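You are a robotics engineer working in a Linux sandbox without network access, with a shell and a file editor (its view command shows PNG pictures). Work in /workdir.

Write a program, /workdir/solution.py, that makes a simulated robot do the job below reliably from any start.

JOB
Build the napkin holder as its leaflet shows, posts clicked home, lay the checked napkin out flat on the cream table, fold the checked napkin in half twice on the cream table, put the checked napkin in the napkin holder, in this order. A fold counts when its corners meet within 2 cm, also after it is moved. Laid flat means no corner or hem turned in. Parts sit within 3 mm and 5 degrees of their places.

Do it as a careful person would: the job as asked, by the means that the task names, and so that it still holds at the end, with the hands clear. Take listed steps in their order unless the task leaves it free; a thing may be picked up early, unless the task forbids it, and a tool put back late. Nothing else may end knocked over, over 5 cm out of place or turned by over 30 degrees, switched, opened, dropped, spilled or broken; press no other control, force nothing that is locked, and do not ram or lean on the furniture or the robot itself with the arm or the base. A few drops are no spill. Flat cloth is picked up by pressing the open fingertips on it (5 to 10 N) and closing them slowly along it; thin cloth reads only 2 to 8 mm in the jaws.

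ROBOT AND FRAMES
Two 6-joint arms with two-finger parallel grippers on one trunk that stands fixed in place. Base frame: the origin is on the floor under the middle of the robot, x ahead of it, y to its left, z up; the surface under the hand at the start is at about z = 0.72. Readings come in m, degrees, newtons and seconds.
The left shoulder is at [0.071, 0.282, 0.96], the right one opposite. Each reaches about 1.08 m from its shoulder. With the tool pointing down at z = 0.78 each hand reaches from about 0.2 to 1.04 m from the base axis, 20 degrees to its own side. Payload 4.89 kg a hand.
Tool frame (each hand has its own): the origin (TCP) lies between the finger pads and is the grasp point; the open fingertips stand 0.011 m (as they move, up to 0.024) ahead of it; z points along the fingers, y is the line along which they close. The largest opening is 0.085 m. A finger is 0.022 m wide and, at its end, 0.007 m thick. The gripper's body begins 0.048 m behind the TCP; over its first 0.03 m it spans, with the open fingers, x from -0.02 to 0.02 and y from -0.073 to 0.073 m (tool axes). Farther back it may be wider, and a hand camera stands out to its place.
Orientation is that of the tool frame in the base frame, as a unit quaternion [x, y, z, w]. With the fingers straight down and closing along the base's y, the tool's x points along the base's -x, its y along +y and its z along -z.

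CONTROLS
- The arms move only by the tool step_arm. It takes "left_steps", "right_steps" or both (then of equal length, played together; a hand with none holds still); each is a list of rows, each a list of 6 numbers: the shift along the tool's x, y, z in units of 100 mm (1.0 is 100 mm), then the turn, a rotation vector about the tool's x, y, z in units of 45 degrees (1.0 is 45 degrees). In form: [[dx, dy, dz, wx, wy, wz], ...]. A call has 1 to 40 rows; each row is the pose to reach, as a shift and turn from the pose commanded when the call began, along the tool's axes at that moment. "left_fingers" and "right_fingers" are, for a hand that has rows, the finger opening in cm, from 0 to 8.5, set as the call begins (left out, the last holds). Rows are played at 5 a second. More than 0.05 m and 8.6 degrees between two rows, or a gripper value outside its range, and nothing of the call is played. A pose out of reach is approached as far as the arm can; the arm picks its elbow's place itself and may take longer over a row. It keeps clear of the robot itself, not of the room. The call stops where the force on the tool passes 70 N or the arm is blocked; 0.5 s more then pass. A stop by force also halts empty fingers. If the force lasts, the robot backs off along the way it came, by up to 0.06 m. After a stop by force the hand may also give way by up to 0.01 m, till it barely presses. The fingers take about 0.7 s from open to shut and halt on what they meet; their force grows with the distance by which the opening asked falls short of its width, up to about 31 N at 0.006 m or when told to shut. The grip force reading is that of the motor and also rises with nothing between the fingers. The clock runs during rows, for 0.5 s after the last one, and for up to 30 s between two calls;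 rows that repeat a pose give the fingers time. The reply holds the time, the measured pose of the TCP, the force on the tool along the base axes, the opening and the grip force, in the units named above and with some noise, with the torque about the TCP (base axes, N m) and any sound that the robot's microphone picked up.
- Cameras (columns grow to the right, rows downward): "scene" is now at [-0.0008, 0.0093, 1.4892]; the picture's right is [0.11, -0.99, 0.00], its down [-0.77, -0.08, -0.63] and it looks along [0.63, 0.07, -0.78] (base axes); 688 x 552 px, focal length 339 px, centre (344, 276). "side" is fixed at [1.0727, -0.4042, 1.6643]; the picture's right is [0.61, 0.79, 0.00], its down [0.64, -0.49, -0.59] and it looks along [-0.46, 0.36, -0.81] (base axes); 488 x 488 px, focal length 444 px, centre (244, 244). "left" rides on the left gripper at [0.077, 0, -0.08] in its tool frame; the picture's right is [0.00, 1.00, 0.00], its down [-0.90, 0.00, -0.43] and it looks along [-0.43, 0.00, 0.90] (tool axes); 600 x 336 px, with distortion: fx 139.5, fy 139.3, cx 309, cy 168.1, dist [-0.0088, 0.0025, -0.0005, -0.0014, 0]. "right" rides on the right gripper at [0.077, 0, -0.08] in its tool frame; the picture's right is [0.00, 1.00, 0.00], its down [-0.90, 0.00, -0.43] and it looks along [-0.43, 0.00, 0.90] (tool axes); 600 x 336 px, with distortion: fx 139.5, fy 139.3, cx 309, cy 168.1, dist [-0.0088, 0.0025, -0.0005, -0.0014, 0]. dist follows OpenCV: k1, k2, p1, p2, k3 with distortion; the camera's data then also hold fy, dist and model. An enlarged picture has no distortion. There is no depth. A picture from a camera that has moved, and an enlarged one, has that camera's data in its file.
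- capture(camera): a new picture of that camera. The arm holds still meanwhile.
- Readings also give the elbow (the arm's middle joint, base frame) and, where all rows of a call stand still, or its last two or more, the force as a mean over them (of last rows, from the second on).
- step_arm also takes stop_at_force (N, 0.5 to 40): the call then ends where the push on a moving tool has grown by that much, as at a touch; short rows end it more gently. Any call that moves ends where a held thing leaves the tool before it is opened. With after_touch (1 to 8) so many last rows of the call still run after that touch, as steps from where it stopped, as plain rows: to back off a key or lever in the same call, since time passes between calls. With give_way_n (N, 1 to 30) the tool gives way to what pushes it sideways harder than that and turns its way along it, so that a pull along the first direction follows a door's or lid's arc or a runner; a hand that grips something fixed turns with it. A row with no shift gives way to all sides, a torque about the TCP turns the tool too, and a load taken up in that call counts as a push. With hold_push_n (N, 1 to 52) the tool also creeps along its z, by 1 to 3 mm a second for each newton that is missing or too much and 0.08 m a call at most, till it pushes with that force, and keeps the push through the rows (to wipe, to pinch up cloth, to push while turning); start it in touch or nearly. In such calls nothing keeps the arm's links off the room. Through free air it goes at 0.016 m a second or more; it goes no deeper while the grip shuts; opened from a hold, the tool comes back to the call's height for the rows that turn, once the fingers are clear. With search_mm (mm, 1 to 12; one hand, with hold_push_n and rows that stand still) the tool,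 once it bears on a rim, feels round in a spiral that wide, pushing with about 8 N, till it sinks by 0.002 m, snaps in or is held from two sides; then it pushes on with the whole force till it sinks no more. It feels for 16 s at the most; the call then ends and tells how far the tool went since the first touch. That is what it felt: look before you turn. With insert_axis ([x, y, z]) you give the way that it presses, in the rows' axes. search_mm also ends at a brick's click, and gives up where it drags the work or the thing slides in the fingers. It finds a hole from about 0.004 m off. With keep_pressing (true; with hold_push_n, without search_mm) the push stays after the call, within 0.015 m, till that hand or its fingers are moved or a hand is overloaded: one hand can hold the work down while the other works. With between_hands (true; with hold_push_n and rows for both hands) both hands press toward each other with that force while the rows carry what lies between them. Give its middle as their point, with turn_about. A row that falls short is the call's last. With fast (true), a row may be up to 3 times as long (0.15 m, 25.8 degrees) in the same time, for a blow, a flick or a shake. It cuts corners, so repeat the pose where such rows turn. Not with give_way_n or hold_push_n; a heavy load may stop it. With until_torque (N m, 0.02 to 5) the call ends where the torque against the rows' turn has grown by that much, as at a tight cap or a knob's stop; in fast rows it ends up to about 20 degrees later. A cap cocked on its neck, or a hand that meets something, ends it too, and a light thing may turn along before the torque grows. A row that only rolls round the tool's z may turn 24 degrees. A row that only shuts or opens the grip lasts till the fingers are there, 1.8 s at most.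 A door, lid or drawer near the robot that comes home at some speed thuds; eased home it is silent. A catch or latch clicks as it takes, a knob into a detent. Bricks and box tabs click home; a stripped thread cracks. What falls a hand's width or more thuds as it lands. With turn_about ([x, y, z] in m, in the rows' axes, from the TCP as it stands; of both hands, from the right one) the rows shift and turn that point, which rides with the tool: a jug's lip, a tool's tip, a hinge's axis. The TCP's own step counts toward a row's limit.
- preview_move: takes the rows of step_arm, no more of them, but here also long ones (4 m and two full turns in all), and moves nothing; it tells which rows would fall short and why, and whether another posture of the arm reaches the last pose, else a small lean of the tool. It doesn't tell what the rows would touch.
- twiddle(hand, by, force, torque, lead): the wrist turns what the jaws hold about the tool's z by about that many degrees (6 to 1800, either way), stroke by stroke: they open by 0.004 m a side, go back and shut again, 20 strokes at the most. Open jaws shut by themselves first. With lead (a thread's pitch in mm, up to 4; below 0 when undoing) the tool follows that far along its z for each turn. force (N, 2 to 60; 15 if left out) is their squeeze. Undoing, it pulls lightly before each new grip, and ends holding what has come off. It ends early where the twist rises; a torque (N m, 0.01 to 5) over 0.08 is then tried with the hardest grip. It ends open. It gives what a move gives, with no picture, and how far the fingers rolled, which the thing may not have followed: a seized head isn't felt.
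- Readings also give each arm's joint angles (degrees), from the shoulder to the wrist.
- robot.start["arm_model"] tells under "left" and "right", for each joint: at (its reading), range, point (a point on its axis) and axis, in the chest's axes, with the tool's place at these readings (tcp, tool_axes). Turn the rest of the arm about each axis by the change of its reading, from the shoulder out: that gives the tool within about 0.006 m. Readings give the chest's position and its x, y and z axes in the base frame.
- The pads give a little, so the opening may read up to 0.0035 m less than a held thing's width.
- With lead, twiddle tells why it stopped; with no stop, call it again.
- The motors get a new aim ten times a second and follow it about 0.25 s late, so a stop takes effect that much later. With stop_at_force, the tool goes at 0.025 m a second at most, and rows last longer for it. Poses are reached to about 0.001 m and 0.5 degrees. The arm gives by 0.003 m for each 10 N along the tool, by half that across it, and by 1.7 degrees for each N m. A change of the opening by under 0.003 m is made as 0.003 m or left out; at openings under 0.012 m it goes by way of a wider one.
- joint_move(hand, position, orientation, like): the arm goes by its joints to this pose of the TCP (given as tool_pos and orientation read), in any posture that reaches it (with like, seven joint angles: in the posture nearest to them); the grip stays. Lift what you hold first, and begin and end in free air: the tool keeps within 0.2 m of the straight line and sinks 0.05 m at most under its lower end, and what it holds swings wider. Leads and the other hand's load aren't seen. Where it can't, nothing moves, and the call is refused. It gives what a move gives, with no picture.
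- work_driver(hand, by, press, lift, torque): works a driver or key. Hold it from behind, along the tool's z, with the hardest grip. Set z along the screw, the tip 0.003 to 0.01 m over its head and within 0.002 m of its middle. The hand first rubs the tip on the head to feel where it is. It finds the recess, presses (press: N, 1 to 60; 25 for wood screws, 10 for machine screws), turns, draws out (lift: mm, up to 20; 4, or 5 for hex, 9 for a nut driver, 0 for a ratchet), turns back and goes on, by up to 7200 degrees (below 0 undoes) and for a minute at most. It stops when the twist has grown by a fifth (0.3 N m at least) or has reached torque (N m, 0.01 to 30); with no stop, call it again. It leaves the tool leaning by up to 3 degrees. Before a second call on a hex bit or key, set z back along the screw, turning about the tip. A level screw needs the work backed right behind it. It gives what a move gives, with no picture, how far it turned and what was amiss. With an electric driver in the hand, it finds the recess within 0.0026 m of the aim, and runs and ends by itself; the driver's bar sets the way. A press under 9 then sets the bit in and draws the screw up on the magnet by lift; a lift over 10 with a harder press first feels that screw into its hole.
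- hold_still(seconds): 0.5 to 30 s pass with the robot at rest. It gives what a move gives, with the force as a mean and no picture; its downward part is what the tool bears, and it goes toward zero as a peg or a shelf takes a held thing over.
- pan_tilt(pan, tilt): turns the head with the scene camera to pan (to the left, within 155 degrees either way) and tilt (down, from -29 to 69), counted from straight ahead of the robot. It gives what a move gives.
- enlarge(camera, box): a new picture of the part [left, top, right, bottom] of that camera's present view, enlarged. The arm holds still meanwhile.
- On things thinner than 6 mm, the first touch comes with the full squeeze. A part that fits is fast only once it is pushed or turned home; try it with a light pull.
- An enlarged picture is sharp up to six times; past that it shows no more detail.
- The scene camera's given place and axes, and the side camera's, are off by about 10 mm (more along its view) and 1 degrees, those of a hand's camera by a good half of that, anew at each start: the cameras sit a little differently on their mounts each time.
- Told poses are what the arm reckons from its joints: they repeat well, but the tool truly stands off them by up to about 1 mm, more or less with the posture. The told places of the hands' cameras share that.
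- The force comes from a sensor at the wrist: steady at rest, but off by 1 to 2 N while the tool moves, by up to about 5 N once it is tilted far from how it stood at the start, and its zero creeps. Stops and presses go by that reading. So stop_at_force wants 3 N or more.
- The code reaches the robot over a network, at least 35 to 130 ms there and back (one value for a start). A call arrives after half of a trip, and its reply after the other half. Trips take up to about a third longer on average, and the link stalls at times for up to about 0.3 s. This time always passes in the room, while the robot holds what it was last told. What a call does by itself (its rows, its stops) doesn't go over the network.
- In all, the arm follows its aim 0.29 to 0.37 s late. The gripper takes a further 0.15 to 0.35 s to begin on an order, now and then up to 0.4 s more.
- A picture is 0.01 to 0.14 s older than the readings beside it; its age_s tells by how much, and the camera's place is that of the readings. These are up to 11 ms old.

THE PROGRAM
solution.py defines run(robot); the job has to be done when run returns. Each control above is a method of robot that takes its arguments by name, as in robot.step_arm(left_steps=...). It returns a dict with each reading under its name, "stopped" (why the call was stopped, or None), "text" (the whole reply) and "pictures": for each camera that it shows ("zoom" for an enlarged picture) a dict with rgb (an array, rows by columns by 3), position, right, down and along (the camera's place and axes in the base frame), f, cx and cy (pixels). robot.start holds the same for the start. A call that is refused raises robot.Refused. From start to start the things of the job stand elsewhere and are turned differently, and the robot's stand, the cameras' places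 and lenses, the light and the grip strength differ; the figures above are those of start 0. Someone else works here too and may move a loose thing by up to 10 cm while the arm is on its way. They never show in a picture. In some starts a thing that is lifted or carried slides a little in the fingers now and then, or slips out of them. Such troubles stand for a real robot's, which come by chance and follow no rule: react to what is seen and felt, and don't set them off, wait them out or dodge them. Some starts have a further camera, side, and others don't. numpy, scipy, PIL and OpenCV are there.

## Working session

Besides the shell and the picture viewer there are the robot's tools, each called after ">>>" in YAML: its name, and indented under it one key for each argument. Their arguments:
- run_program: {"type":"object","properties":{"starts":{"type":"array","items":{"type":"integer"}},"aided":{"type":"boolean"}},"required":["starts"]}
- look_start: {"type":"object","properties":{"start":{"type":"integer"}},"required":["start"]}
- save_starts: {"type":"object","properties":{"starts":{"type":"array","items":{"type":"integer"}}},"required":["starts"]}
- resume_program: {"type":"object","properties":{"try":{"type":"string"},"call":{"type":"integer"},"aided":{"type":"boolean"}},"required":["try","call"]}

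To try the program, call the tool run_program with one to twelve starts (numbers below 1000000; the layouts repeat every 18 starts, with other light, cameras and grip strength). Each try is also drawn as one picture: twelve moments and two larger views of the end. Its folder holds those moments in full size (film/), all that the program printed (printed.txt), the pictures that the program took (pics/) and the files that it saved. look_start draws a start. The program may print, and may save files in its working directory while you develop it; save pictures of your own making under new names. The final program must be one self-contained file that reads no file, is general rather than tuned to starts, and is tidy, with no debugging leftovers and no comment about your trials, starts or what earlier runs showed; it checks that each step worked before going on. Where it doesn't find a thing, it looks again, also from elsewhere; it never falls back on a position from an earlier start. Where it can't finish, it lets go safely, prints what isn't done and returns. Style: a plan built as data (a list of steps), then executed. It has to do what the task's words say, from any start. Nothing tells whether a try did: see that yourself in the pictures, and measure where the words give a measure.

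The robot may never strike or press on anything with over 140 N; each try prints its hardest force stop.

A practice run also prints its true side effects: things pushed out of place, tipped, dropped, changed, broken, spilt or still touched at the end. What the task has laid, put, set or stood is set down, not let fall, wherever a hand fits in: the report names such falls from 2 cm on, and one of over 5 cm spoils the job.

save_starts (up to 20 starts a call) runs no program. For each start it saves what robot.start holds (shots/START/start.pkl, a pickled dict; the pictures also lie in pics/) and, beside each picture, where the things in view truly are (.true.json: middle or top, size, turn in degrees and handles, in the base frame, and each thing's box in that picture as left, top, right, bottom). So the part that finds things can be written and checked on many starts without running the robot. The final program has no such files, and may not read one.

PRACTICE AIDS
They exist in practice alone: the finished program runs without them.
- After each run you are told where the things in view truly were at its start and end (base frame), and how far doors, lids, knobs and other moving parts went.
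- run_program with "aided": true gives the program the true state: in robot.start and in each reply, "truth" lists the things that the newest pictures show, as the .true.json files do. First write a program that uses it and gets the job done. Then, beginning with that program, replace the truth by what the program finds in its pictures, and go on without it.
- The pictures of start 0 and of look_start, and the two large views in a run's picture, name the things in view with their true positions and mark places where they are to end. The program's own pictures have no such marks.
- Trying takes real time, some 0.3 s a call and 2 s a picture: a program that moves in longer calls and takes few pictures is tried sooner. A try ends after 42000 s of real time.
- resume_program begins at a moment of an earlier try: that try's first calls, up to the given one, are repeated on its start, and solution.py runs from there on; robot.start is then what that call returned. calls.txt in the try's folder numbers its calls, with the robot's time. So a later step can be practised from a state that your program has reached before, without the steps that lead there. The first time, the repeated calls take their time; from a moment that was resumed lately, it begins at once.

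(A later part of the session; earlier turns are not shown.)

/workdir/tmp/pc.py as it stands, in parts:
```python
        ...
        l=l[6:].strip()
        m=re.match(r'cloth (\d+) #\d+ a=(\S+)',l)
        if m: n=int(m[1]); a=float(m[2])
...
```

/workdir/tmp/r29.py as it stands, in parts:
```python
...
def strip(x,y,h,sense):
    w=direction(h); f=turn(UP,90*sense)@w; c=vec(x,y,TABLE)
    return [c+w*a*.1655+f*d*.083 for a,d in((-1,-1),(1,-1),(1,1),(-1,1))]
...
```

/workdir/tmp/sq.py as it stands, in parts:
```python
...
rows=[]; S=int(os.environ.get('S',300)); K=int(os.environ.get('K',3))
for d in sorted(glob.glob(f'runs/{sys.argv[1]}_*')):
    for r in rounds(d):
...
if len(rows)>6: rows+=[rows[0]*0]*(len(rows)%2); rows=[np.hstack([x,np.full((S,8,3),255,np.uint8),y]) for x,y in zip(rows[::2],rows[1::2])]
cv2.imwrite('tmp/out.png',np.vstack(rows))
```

```bash
cd /workdir && cat mont.py | head -30; ls runs/063_start100 | head -150 | tr '\n' ' '; grep -n "STEP fold the napkin in half again" runs/063_start100/log.txt; awk '/STEP fold the napkin in half again/{p=1} /STEP lay the napkin/{p=0} p' runs/063_start100/log.txt | cut -c1-420 | head -60
```

```text
#!/usr/bin/env python3
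"""mont.py out cols scale files..."""
import sys,cv2,numpy as np,os
out,cols,sc=sys.argv[1],int(sys.argv[2]),float(sys.argv[3])
ims=[]
for f in sys.argv[4:]:
    i=cv2.imread(f); i=cv2.resize(i,None,fx=sc,fy=sc,interpolation=cv2.INTER_AREA)
    cv2.putText(i,os.path.basename(f)[:-4],(3,14),0,0.45,(0,0,255),1); ims.append(i)
W=max(i.shape[1] for i in ims); rows=[]
for k in range(0,len(ims),cols):
    g=ims[k:k+cols]; H=max(i.shape[0] for i in g); r=np.zeros((H,W*cols,3),np.uint8)
    for j,i in enumerate(g): r[:i.shape[0],j*W:j*W+i.shape[1]]=i
    rows.append(r)
cv2.imwrite('/workdir/tmp/'+out+'.png',np.vstack(rows))
c066.jpg c067.jpg c068.jpg c069.jpg c070.jpg c071.jpg c072.jpg c073.jpg c076.jpg c077.jpg c078.jpg c079.jpg c080.jpg c081.jpg c083.jpg c084.jpg c085.jpg c086.jpg c087.jpg c088.jpg c089.jpg c090.jpg c091.jpg c092.jpg c093.jpg c095.jpg c096.jpg c097.jpg c098.jpg c099.jpg c100.jpg c101.jpg c102.jpg c103.jpg calls.txt d001_holder.jpg d001_holder.pkl d002_stock.jpg d002_stock.pkl d003_holder.jpg d003_holder.pkl d004_pick.jpg d004_pick.pkl d005_held.jpg d005_held.pkl d006_held.jpg d006_held.pkl d007_holder.jpg d007_holder.pkl d008_held.jpg d008_held.pkl d009_holder.jpg d009_holder.pkl d010_held.jpg d010_held.pkl d011_holder.jpg d011_holder.pkl d012_pick.jpg d012_pick.pkl d013_held.jpg d013_held.pkl d014_held.jpg d014_held.pkl d015_holder.jpg d015_holder.pkl d016_held.jpg d016_held.pkl d017_holder.jpg d017_holder.pkl d018_holder.jpg d018_holder.pkl d019_pick.jpg d019_pick.pkl d020_held.jpg d020_held.pkl d021_held.jpg d021_held.pkl d022_holder.jpg d022_holder.pkl d023_held.jpg d023_held.pkl d024_holder.jpg d024_holder.pkl d025_holder.jpg d025_holder.pkl d026_pick.jpg d026_pick.pkl d027_held.jpg d027_held.pkl d028_held.jpg d028_held.pkl d029_holder.jpg d029_holder.pkl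 d030_held.jpg d030_held.pkl d031_holder.jpg d031_holder.pkl d032_holder.jpg d032_holder.pkl d033_pick.jpg d033_pick.pkl d034_held.jpg d034_held.pkl d035_held.jpg d035_held.pkl d036_holder.jpg d036_holder.pkl d037_held.jpg d037_held.pkl d038_holder.jpg d038_holder.pkl d039_holder.jpg d039_holder.pkl d040_pick.jpg d040_pick.pkl d041_held.jpg d041_held.pkl d042_held.jpg d042_held.pkl d043_holder.jpg d043_holder.pkl d044_held.jpg d044_held.pkl d045_holder.jpg d045_holder.pkl d046_holder.jpg d046_holder.pkl d047_pick.jpg d047_pick.pkl d048_held.jpg d048_held.pkl d049_held.jpg d049_held.pkl d050_holder.jpg d050_holder.pkl d051_held.jpg d051_held.pkl d052_holder.jpg d052_holder.pkl d053_holder.jpg d053_holder.pkl d054_pick.jpg d054_pick.pkl d055_held.jpg d055_held.pkl d056_held.jpg d056_held.pkl d057_holder.jpg d057_holder.pkl d058_held.jpg 706:   >> STEP fold the napkin in half again 1848
   >> STEP fold the napkin in half again 1848
   >> fold [('l', [0.754, 0.034], -90, 0), ('r', [0.754, -0.091], 90, 8)]
   >> plan 0.59 spin 0 way 0
#449 t=871.5 real=1851 step_arm {'right_steps': 7, 'right_fingers': 8.0} | r [0.7528, -0.2107, 0.8744] F[0.0, 0.8, 1.0] o=0.0805 g=0.0 
#450 t=876.3 real=1855 step_arm {'left_steps': 16, 'left_fingers': 8.0} | l [0.7538, 0.1559, 0.871] F[0.8, 0.3, 0.3] o=0.0808 g=0.1 
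#451 t=878.9 real=1857 step_arm {'left_steps': 5, 'right_steps': 5} | l [0.7538, 0.0324, 0.8325] F[1.4, 0.6, 0.1] o=0.0808 g=0.1 | r [0.7541, -0.0911, 0.8331] F[0.1, 0.1, 0.7] o=0.0805 g=0.1 
#452 t=878.9 real=1857 enlarge {'camera': 'left', 'box': [203, 147, 420, 230]} 
   >> unmoved 0 45
#453 t=878.9 real=1858 enlarge {'camera': 'left', 'box': [268, 115, 356, 190]} 
   >> centred left -0.004337968177298251
#454 t=878.9 real=1858 enlarge {'camera': 'right', 'box': [260, 90, 363, 174]} 
   >> centred right -0.0036524703171363806
#455 t=880.6 real=1859 step_arm {'left_steps': 4, 'right_steps': 4} | l [0.7504, 0.0455, 0.7582] F[0.2, 0.4, 0.3] o=0.0808 g=0.1 | r [0.751, -0.079, 0.7602] F[0.0, 0.6, 0.4] o=0.0805 g=0.1 
#456 t=882.5 real=1864 step_arm {'stop_at_force': 6, 'left_steps': 6, 'right_steps': 6} | l [0.7497, 0.0341, 0.7344] F[0.4, 0.8, 1.1] o=0.0808 g=0.2 | r [0.7499, -0.0908, 0.7357] F[0.4, 1.1, 1.1] o=0.0805 g=0.4 
#457 t=884.6 real=1873 step_arm {'hold_push_n': 14, 'left_steps': 4, 'right_steps': 4} | l [0.7501, 0.0342, 0.7335] F[-0.7, 1.9, 13.6] o=0.082 g=6.1 | r [0.7512, -0.0901, 0.7343] F[-2.2, 0.0, 13.3] o=0.0825 g=5.4 
#458 t=889.5 real=1906 step_arm {'hold_push_n': 14, 'left_steps': 5, 'left_fingers': 0.8, 'right_steps': 5, 'right_fingers': 0.8} | l [0.7518, 0.0333, 0.7455] F[1.6, -0.4, 13.1] o=0.0112 g=14.0 | r [0.7505, -0.091, 0.7469] F[-1.9, 2.1, 13.2] o=0.0092 g=5.5 
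#459 t=891.2 real=1918 step_arm {'left_steps': 5, 'left_fingers': 0.0, 'right_steps': 5, 'right_fingers': 0.0} | l [0.7498, 0.0343, 0.7458] F[1.6, 0.4, 2.5] o=0.0095 g=28.9 | r [0.7503, -0.0911, 0.7477] F[0.0, 1.0, 0.9] o=0.0027 g=31.3 
   >> pinch [(0.0095, 28.9), (0.0027, 31.3)]
#460 t=891.2 real=1919 enlarge {'camera': 'left', 'box': [176, 67, 468, 254]} 
#461 t=891.2 real=1920 enlarge {'camera': 'right', 'box': [108, 14, 506, 239]} 
   >> even [[7.6, 5.8], [-1.4, 4.3]] across [1. 0.]
#462 t=891.2 real=1921 enlarge {'camera': 'left', 'box': [195, 90, 425, 280]} 
   >> shut o 0.0095 [[887, 37, 1], [629, 49, 1], [623, 33, 4], [879, 31, 4]] d [258, 17, 256, 10, 264, 251] tool []
#463 t=891.2 real=1922 enlarge {'camera': 'right', 'box': [195, 90, 425, 280]} 
   >> shut o 0.0027 [[887, 37, 1], [629, 49, 1], [623, 33, 4], [879, 31, 4]] d [258, 17, 256, 10, 264, 251] tool []
#464 t=893.8 real=1939 step_arm {'left_steps': 8, 'right_steps': 8} | l [0.7495, 0.0334, 0.9232] F[0.2, 1.4, -0.8] o=0.0095 g=28.3 | r [0.7505, -0.0913, 0.9245] F[0.0, 0.7, -0.1] o=0.0027 g=30.8 
#465 t=894.6 real=1945 step_arm {'stop_at_force': 3, 'left_steps': 1, 'right_steps': 1} | l [0.7497, 0.0376, 0.9237] F[0.9, 0.1, -0.3] o=0.0095 g=29.0 | r [0.7509, -0.0947, 0.9249] F[0.2, 1.0, 0.0] o=0.0027 g=30.4 
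   >> span 0.121 0.129
#466 t=894.6 real=1946 enlarge {'camera': 'left', 'box': [195, 90, 425, 280]} 
   >> hang o 0.0095 [[778, -40, 1], [733, -5, 26], [736, 31, 53], [765, 11, 41]] d [62, 45, 37, 66, 98, 39] tool []
#467 t=894.6 real=1947 enlarge {'camera': 'right', 'box': [195, 90, 425, 280]} 
   >> hang o 0.0027 [[778, -40, 1], [732, -5, 26], [735, 31, 53], [765, 11, 41]] d [63, 45, 38, 66, 98, 40] tool []
#468 t=900.3 real=1982 step_arm {'left_steps': 24, 'right_steps': 24} | l [0.8205, 0.0762, 0.755] F[0.9, 0.3, 0.0] o=0.0095 g=28.3 | r [0.8204, -0.0573, 0.7553] F[-0.6, 1.7, 2.5] o=0.0032 g=30.6 
#469 t=900.3 real=1983 enlarge {'camera': 'left', 'box': [195, 90, 425, 280]} 
   >> down o 0.0095 [[690, -16, 1], [655, 10, 1], [684, 65, 1], [686, 51, 1]] d [44, 62, 14, 67, 81, 51] tool []
#470 t=902.2 real=1992 step_arm {'left_steps': 4, 'left_fingers': 2.1999999999999997, 'right_steps': 4, 'right_fingers': 2.1999999999999997} | l [0.8204, 0.0763, 0.7546] F[0.9, 1.2, 0.0] o=0.0215 g=0.0 | r [0.8205, -0.0574, 0.7543] F[-0.1, 0.6, 0.3] o=0.022 g=0.1 
#471 t=904.5 real=1998 step_arm {'left_steps': 8, 'right_steps': 8} | l [0.8558, 0.076, 0.8643] F[1.0, 0.4, -0.4] o=0.0215 g=0.1 | r [0.856, -0.055, 0.8662] F[-0.1, 1.1, 0.2] o=0.022 g=0.1 
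#472 t=906.4 real=1999 step_arm {'left_steps': 6, 'right_steps': 6} | l [0.8004, 0.1798, 0.9603] F[0.7, 0.6, -0.4] o=0.0215 g=0.0 | r [0.801, -0.1599, 0.9592] F[0.2, 0.7, -0.1] o=0.022 g=0.0 
#473 t=910.4 real=2002 step_arm {'right_steps': 16} | r [0.3276, -0.7476, 1.0805] F[0.3, 1.3, 0.3] o=0.022 g=0.1 
#474 t=915.5 real=2005 step_arm {'left_steps': 22, 'left_fingers': 8.5} | l [0.7645, 0.059, 1.059] F[1.0, 0.9, -0.5] o=0.0853 g=0.1 
#475 t=915.5 real=2005 enlarge {'camera': 'left', 'box': [247, 47, 372, 163]} 
   >> cloth 77 #475 a=0.276 box=0.198x0.191 open=0.27 top=0.749  d=[41, 59, 10, 67, 77, 51] z=[1, 1, 1, 1]
   >> TROUBLE the quarters do not meet
#476 t=916.6 real=2006 step_arm {'left_steps': 1, 'right_steps': 1} | l [0.7644, 0.059, 1.0591] F[1.1, 1.1, -0.3] o=0.0853 g=0.0 | r [0.3281, -0.7477, 1.0805] F[0.6, 0.9, 0.3] o=0.022 g=0.0 
#477 t=921.6 real=2009 step_arm {'left_steps': 17} | l [0.3288, 0.7486, 1.0835] F[0.9, 0.3, -0.3] o=0.0853 g=0.0 
```

```bash
cd /workdir && cat > tmp/f2m.py <<'E'
"montage of fold-2 attempts: before, shut l, shut r, hang l, hang r, down, after"
import sys,re,glob,cv2,numpy as np,os
S=int(os.environ.get('S',220))
rows=[]
for d in sorted(glob.glob(f'runs/{sys.argv[1]}_*')):
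    if len(sys.argv)>2 and d.split('start')[1] not in sys.argv[2:]: continue
    n=0; on=False; last=None; cur=[]
    for l in open(d+'/log.txt'):
        if l.startswith('#'): n=int(l[1:].split()[0]); continue
        l=l[6:].strip()
        m=re.match(r'cloth (\d+)',l)
        if l.startswith('STEP'):
            on='half again' in l if not os.environ.get('STEP') else re.search(os.environ['STEP'],l)
            cur=[last] if on else []
        if m:
            last=f'{d}/c{int(m[1]):03d}.jpg'
            if on and len(cur)>1:
                rows.append(cur+[last]); on=False
            elif on: cur=[last]
        if on and re.match(r'(shut|hang|down|in) o',l): cur+=glob.glob(f'{d}/s{n:03d}?_{l.split()[0]}.jpg')
out=[]
W=max(map(len,rows))
for r in rows:
    ims=[]
    for f in r:
        i=cv2.imread(f)
        if '/c0' in f or '/c1' in f: i=i[90:450,90:450]
        ims.append(cv2.resize(i,(int(S*i.shape[1]/i.shape[0]),S),interpolation=cv2.INTER_AREA))
    row=np.hstack(ims); cv2.putText(row,r[0].split('start')[1][:8],(3,14),0,.5,(0,0,255),1); out.append(row)
w=max(r.shape[1] for r in out)
cv2.imwrite('tmp/out.png',np.vstack([np.pad(r,((0,0),(0,w-r.shape[1]),(0,0))) for r in out]))
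E
S=200 python3 tmp/f2m.py 063 100 101 102 105 107; python3 -c "
import cv2; print(cv2.imread('/workdir/tmp/out.png').shape)"
```

```text
(1200, 1845, 3)
```

View /workdir/tmp/out.png

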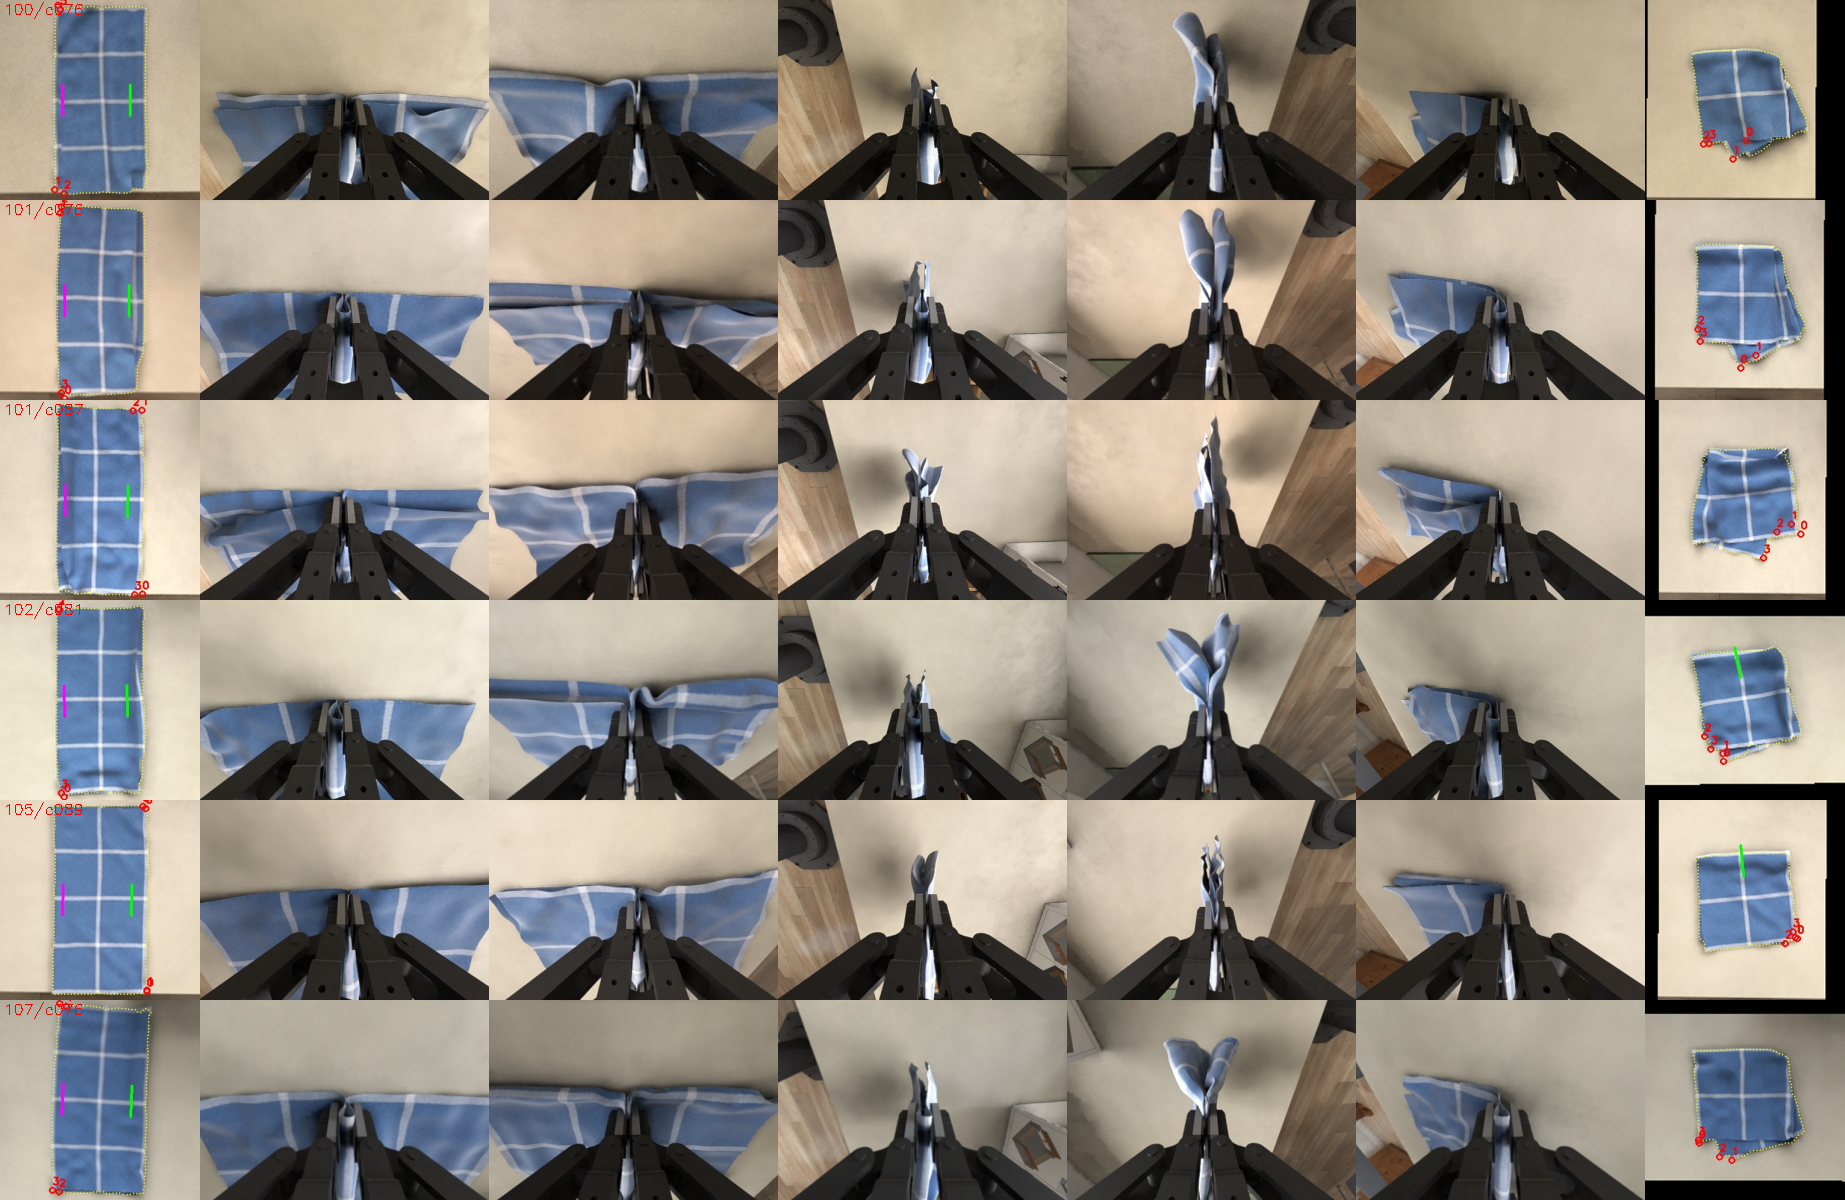

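```bash
cd /workdir && for d in runs/06[0-3]_*; do awk -v D=$d '/STEP/{p=0} /STEP fold the napkin in half again/{p=1; print "== " D} p&&/>> (pinch|cloth|fold|shut|hang|span)/' $d/log.txt | awk '!s[substr($0,1,12)]++ || /==|cloth|pinch|fold/' | cut -c1-190; done
```

```text
== runs/060_start72
   >> fold [('l', [0.637, 0.108], -91, 0), ('r', [0.635, -0.016], 89, 15)]
   >> pinch [(0.0028, 40.1), (0.0028, 40.2)]
   >> shut o 0.0028 [[772, -38, 1], [773, -26, 1], [498, -24, 2], [500, -29, 8]] d [12, 275, 8, 272, 274, 273] tool []
   >> hang o 0.0028 [[651, -43, 48], [627, -13, 40], [620, -21, 41], [606, -34, 52]] d [39, 11, 22, 46, 39, 32] tool []
   >> cloth 73 #614 a=0.255 box=0.172x0.171 open=0.26 top=0.744  d=[31, 4, 17, 18, 32, 17] z=[7, 1, 1, 7]
== runs/060_start77
   >> fold [('l', [0.684, 0.09], -92, 8), ('r', [0.68, -0.037], 88, 0)]
   >> pinch [(0.0025, 39.6), (0.0025, 40.3)]
   >> shut o 0.0025 [[840, 82, 1], [803, 111, 9], [537, 90, 9], [562, 106, 1]] d [48, 267, 31, 279, 303, 241] tool []
   >> hang o 0.0025 [[693, 89, 24], [695, 114, 64], [673, 83, 29], [688, 80, 34]] d [47, 52, 16, 14, 21, 46] tool []
   >> cloth 67 #456 a=0.281 box=0.189x0.186 open=0.27 top=0.743  d=[51, 54, 12, 7, 12, 55] z=[1, 6, 12, 1]
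== runs/062_start89
   >> fold [('l', [0.68, 0.049], -89, 0), ('r', [0.683, -0.079], 91, 8)]
   >> pinch [(0.0029, 29.1), (0.0029, 15.8)]
   >> shut o 0.0029 [[828, -93, 5], [545, -98, 1], [551, -98, 18], [823, -91, 16]] d [283, 18, 272, 12, 277, 278] tool []
   >> hang o 0.0029 [[701, -86, 26], [701, -92, 43], [661, -94, 49], [715, -90, 43]] d [18, 40, 54, 22, 47, 14] tool []
   >> cloth 118 #1083 a=0.270 box=0.180x0.173 open=0.26 top=0.747  d=[16, 22, 21, 22, 31, 6] z=[1, 1, 22, 1]
   >> cloth 119 #1091 a=0.272 box=0.184x0.174 open=0.27 top=0.748  d=[19, 20, 20, 22, 33, 3] z=[1, 1, 20, 1]
== runs/062_start92
   >> fold [('l', [0.656, 0.09], -2, 28), ('r', [0.787, 0.085], -2, 0)]
   >> pinch [(0.0028, 10.9), (0.0055, 6.9)]
   >> shut o 0.0028 [[791, -55, 1], [795, -56, 2], [800, 221, 12], [794, 222, 12]] d [4, 277, 6, 277, 276, 278] tool []
   >> hang o 0.0028 [[786, 74, 34], [792, 69, 39], [791, 115, 41], [752, 114, 14]] d [9, 46, 47, 56, 42, 65] tool []
   >> cloth 90 #726 a=0.270 box=0.193x0.173 open=0.27 top=0.752  d=[18, 12, 48, 40, 8, 57] z=[2, 1, 2, 14]
   >> cloth 91 #734 a=0.272 box=0.192x0.175 open=0.27 top=0.751  d=[17, 8, 57, 39, 18, 55] z=[4, 1, 1, 14]
== runs/062_start93
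   >> fold [('l', [0.644, 0.108], -90, 0), ('r', [0.644, -0.021], 90, 8)]
   >> pinch [(0.0027, 29.9), (0.0027, 26.8)]
   >> shut o 0.0027 [[789, 118, 1], [506, 125, 1], [506, 127, 9], [770, 115, 23]] d [283, 8, 265, 29, 283, 265] tool []
   >> hang o 0.0027 [[639, 100, 27], [643, 128, 40], [624, 138, 46], [667, 110, 52]] d [31, 22, 52, 39, 45, 32] tool []
   >> cloth 99 #823 a=0.276 box=0.185x0.183 open=0.27 top=0.738  d=[33, 6, 42, 42, 37, 40] z=[1, 1, 6, 1]
   >> cloth 100 #830 a=0.276 box=0.187x0.182 open=0.28 top=0.736  d=[33, 8, 44, 45, 38, 43] z=[1, 1, 6, 1]
== runs/063_start100
   >> fold [('l', [0.754, 0.034], -90, 0), ('r', [0.754, -0.091], 90, 8)]
   >> pinch [(0.0095, 28.9), (0.0027, 31.3)]
   >> shut o 0.0095 [[887, 37, 1], [629, 49, 1], [623, 33, 4], [879, 31, 4]] d [258, 17, 256, 10, 264, 251] tool []
   >> span 0.121 0.129
   >> hang o 0.0095 [[778, -40, 1], [733, -5, 26], [736, 31, 53], [765, 11, 41]] d [62, 45, 37, 66, 98, 39] tool []
   >> cloth 77 #475 a=0.276 box=0.198x0.191 open=0.27 top=0.749  d=[41, 59, 10, 67, 77, 51] z=[1, 1, 1, 1]
== runs/063_start101
   >> fold [('l', [0.754, 0.038], -90, 0), ('r', [0.754, -0.084], 90, 15)]
   >> pinch [(0.0092, 40.4), (0.0076, 36.6)]
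   >> shut o 0.0092 [[611, 44, 7], [880, 46, 1], [886, 44, 2], [624, 50, 1]] d [269, 6, 262, 16, 275, 256] tool []
   >> span 0.117 0.119
   >> hang o 0.0092 [[717, -15, 1], [767, -42, 1], [767, 46, 54], [761, 36, 44]] d [57, 103, 15, 80, 95, 89] tool []
   >> cloth 77 #447 a=0.301 box=0.219x0.196 open=0.3 top=0.746  d=[35, 114, 23, 87, 104, 103] z=[1, 0, 4, 1]
== runs/063_start101
   >> fold [('l', [0.756, 0.078], -91, 0), ('r', [0.755, -0.04], 89, 15)]
   >> pinch [(0.0031, 33.5), (0.0031, 40.1)]
   >> cloth 88 #653 a=0.283 box=0.199x0.192 open=0.28 top=0.747  d=[25, 30, 54, 80, 43, 80] z=[1, 1, 2, 11]
== runs/063_start102
   >> fold [('l', [0.724, 0.17], -89, 0), ('r', [0.726, 0.052], 91, 15)]
   >> pinch [(0.0096, 29.6), (0.0029, 33.6)]
   >> shut o 0.0096 [[582, 166, 3], [855, 176, 1], [854, 178, 1], [595, 167, 4]] d [273, 2, 259, 13, 272, 260] tool []
   >> span 0.113 0.12
   >> hang o 0.0096 [[714, 131, 23], [737, 148, 38], [741, 167, 56], [714, 153, 42]] d [32, 26, 33, 29, 56, 24] tool []
   >> cloth 82 #565 a=0.268 box=0.197x0.171 open=0.26 top=0.758  d=[14, 45, 26, 32, 56, 23] z=[6, 3, 3, 1]
== runs/063_start105
   >> fold [('l', [0.753, 0.08], -90, 0), ('r', [0.752, -0.047], 90, 8)]
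   >> pinch [(0.0027, 18.8), (0.0032, 43.5)]
   >> shut o 0.0027 [[640, -84, 3], [649, -82, 1], [889, -58, 7], [883, -63, 5]] d [9, 241, 8, 244, 250, 235] tool []
   >> span 0.123 0.127
   >> hang o 0.0027 [[746, -80, 53], [750, -69, 51], [769, -56, 45], [761, -69, 60]] d [12, 24, 21, 20, 34, 14] tool []
   >> cloth 90 #573 a=0.263 box=0.176x0.175 open=0.26 top=0.744  d=[6, 21, 25, 15, 24, 11] z=[5, 1, 1, 1]
== runs/063_start107
   >> fold [('l', [0.697, 0.097], -92, 0), ('r', [0.693, -0.029], 88, 8)]
   >> pinch [(0.0092, 28.2), (0.003, 30.9)]
   >> shut o 0.0092 [[835, 105, 1], [833, 90, 1], [563, 105, 1], [568, 116, 8]] d [15, 270, 14, 267, 272, 266] tool []
   >> span 0.125 0.127
   >> hang o 0.0092 [[701, 101, 40], [695, 47, 17], [685, 68, 25], [679, 104, 54]] d [59, 25, 47, 26, 40, 70] tool []
   >> cloth 77 #450 a=0.290 box=0.200x0.189 open=0.29 top=0.745  d=[67, 23, 49, 9, 45, 70] z=[1, 2, 1, 8]
== runs/063_start96
   >> fold [('l', [0.626, 0.106], -89, 0), ('r', [0.628, -0.013], 91, 15)]
   >> pinch [(0.0091, 32.0), (0.0031, 32.0)]
   >> shut o 0.0091 [[768, -22, 1], [504, -40, 1], [500, -27, 1], [750, -33, 5]] d [265, 14, 250, 21, 268, 246] tool []
   >> span 0.114 0.117
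   >> hang o 0.0084 [[625, -34, 31], [619, -37, 53], [615, -32, 61], [635, -40, 50]] d [23, 10, 24, 22, 32, 17] tool []
   >> cloth 81 #582 a=0.256 box=0.184x0.160 open=0.25 top=0.761  d=[21, 6, 17, 27, 23, 12] z=[3, 4, 4, 1]
== runs/063_start96
   >> fold [('l', [0.622, 0.125], -88, 0), ('r', [0.627, 0.007], 92, 15)]
   >> pinch [(0.0031, 32.1), (0.0029, 31.3)]
   >> cloth 98 #879 a=0.255 box=0.189x0.174 open=0.25 top=0.752  d=[26, 45, 8, 45, 49, 43] z=[3, 0, 7, 1]
== runs/063_start97
   >> fold [('l', [0.48, 0.315], -90, 0), ('r', [0.48, 0.192], 90, 8)]
   >> pinch [(0.0029, 35.0), (0.0029, 32.9)]
   >> shut o 0.0029 [[619, 309, 1], [624, 302, 3], [364, 329, 9], [349, 330, 1]] d [9, 261, 17, 271, 256, 276] tool []
   >> span 0.12 0.122
   >> hang o 0.0029 [[493, 310, 40], [507, 301, 42], [470, 320, 60], [491, 307, 43]] d [17, 45, 30, 5, 32, 17] tool []
   >> cloth 82 #488 a=0.253 box=0.173x0.167 open=0.26 top=0.753  d=[9, 40, 36, 14, 35, 9] z=[1, 3, 1, 1]
== runs/063_start98
   >> fold [('l', [0.646, 0.106], -92, 0), ('r', [0.641, -0.018], 88, 8)]
   >> pinch [(0.0067, 3.6), (0.0101, 34.9)]
   >> shut o 0.0067 [[787, -36, 4], [533, -17, 1], [510, -24, 10], [773, -41, 9]] d [255, 26, 264, 16, 277, 241] tool []
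   >> span 0.121 0.123
   >> hang o 0.0023 [[676, 73, 1], [636, 46, 25], [625, -23, 55], [651, -15, 45]] d [54, 76, 29, 102, 121, 66] tool []
   >> cloth 78 #490 a=0.313 box=0.215x0.208 open=0.3 top=0.756  d=[21, 89, 13, 96, 109, 77] z=[1, 1, 1, 1]
== runs/063_start99
   >> fold [('l', [0.483, 0.154], -90, 0), ('r', [0.483, 0.028], 90, 8)]
   >> pinch [(0.01, 30.8), (0.0023, 29.3)]
   >> shut o 0.01 [[345, 159, 1], [617, 154, 1], [611, 160, 6], [348, 154, 9]] d [272, 10, 263, 10, 266, 269] tool []
   >> span 0.123 0.125
   >> hang o 0.0096 [[485, 125, 17], [503, 116, 19], [500, 165, 59], [478, 147, 42]] d [20, 63, 33, 34, 60, 46] tool []
   >> cloth 78 #523 a=0.277 box=0.192x0.180 open=0.28 top=0.745  d=[16, 66, 28, 30, 57, 40] z=[1, 5, 1, 5]
== runs/063_start99
   >> fold [('l', [0.436, 0.126], -90, 0), ('r', [0.436, 0.003], 90, 8)]
   >> pinch [(0.0023, 30.9), (0.0584, 5.6)]
== runs/063_start99
   >> cloth 109 #1017 a=0.429 box=0.290x0.172 open=0.42 top=0.752  d=[262, 8, 278, 14, 270, 270] z=[9, 2, 3, 12]
```

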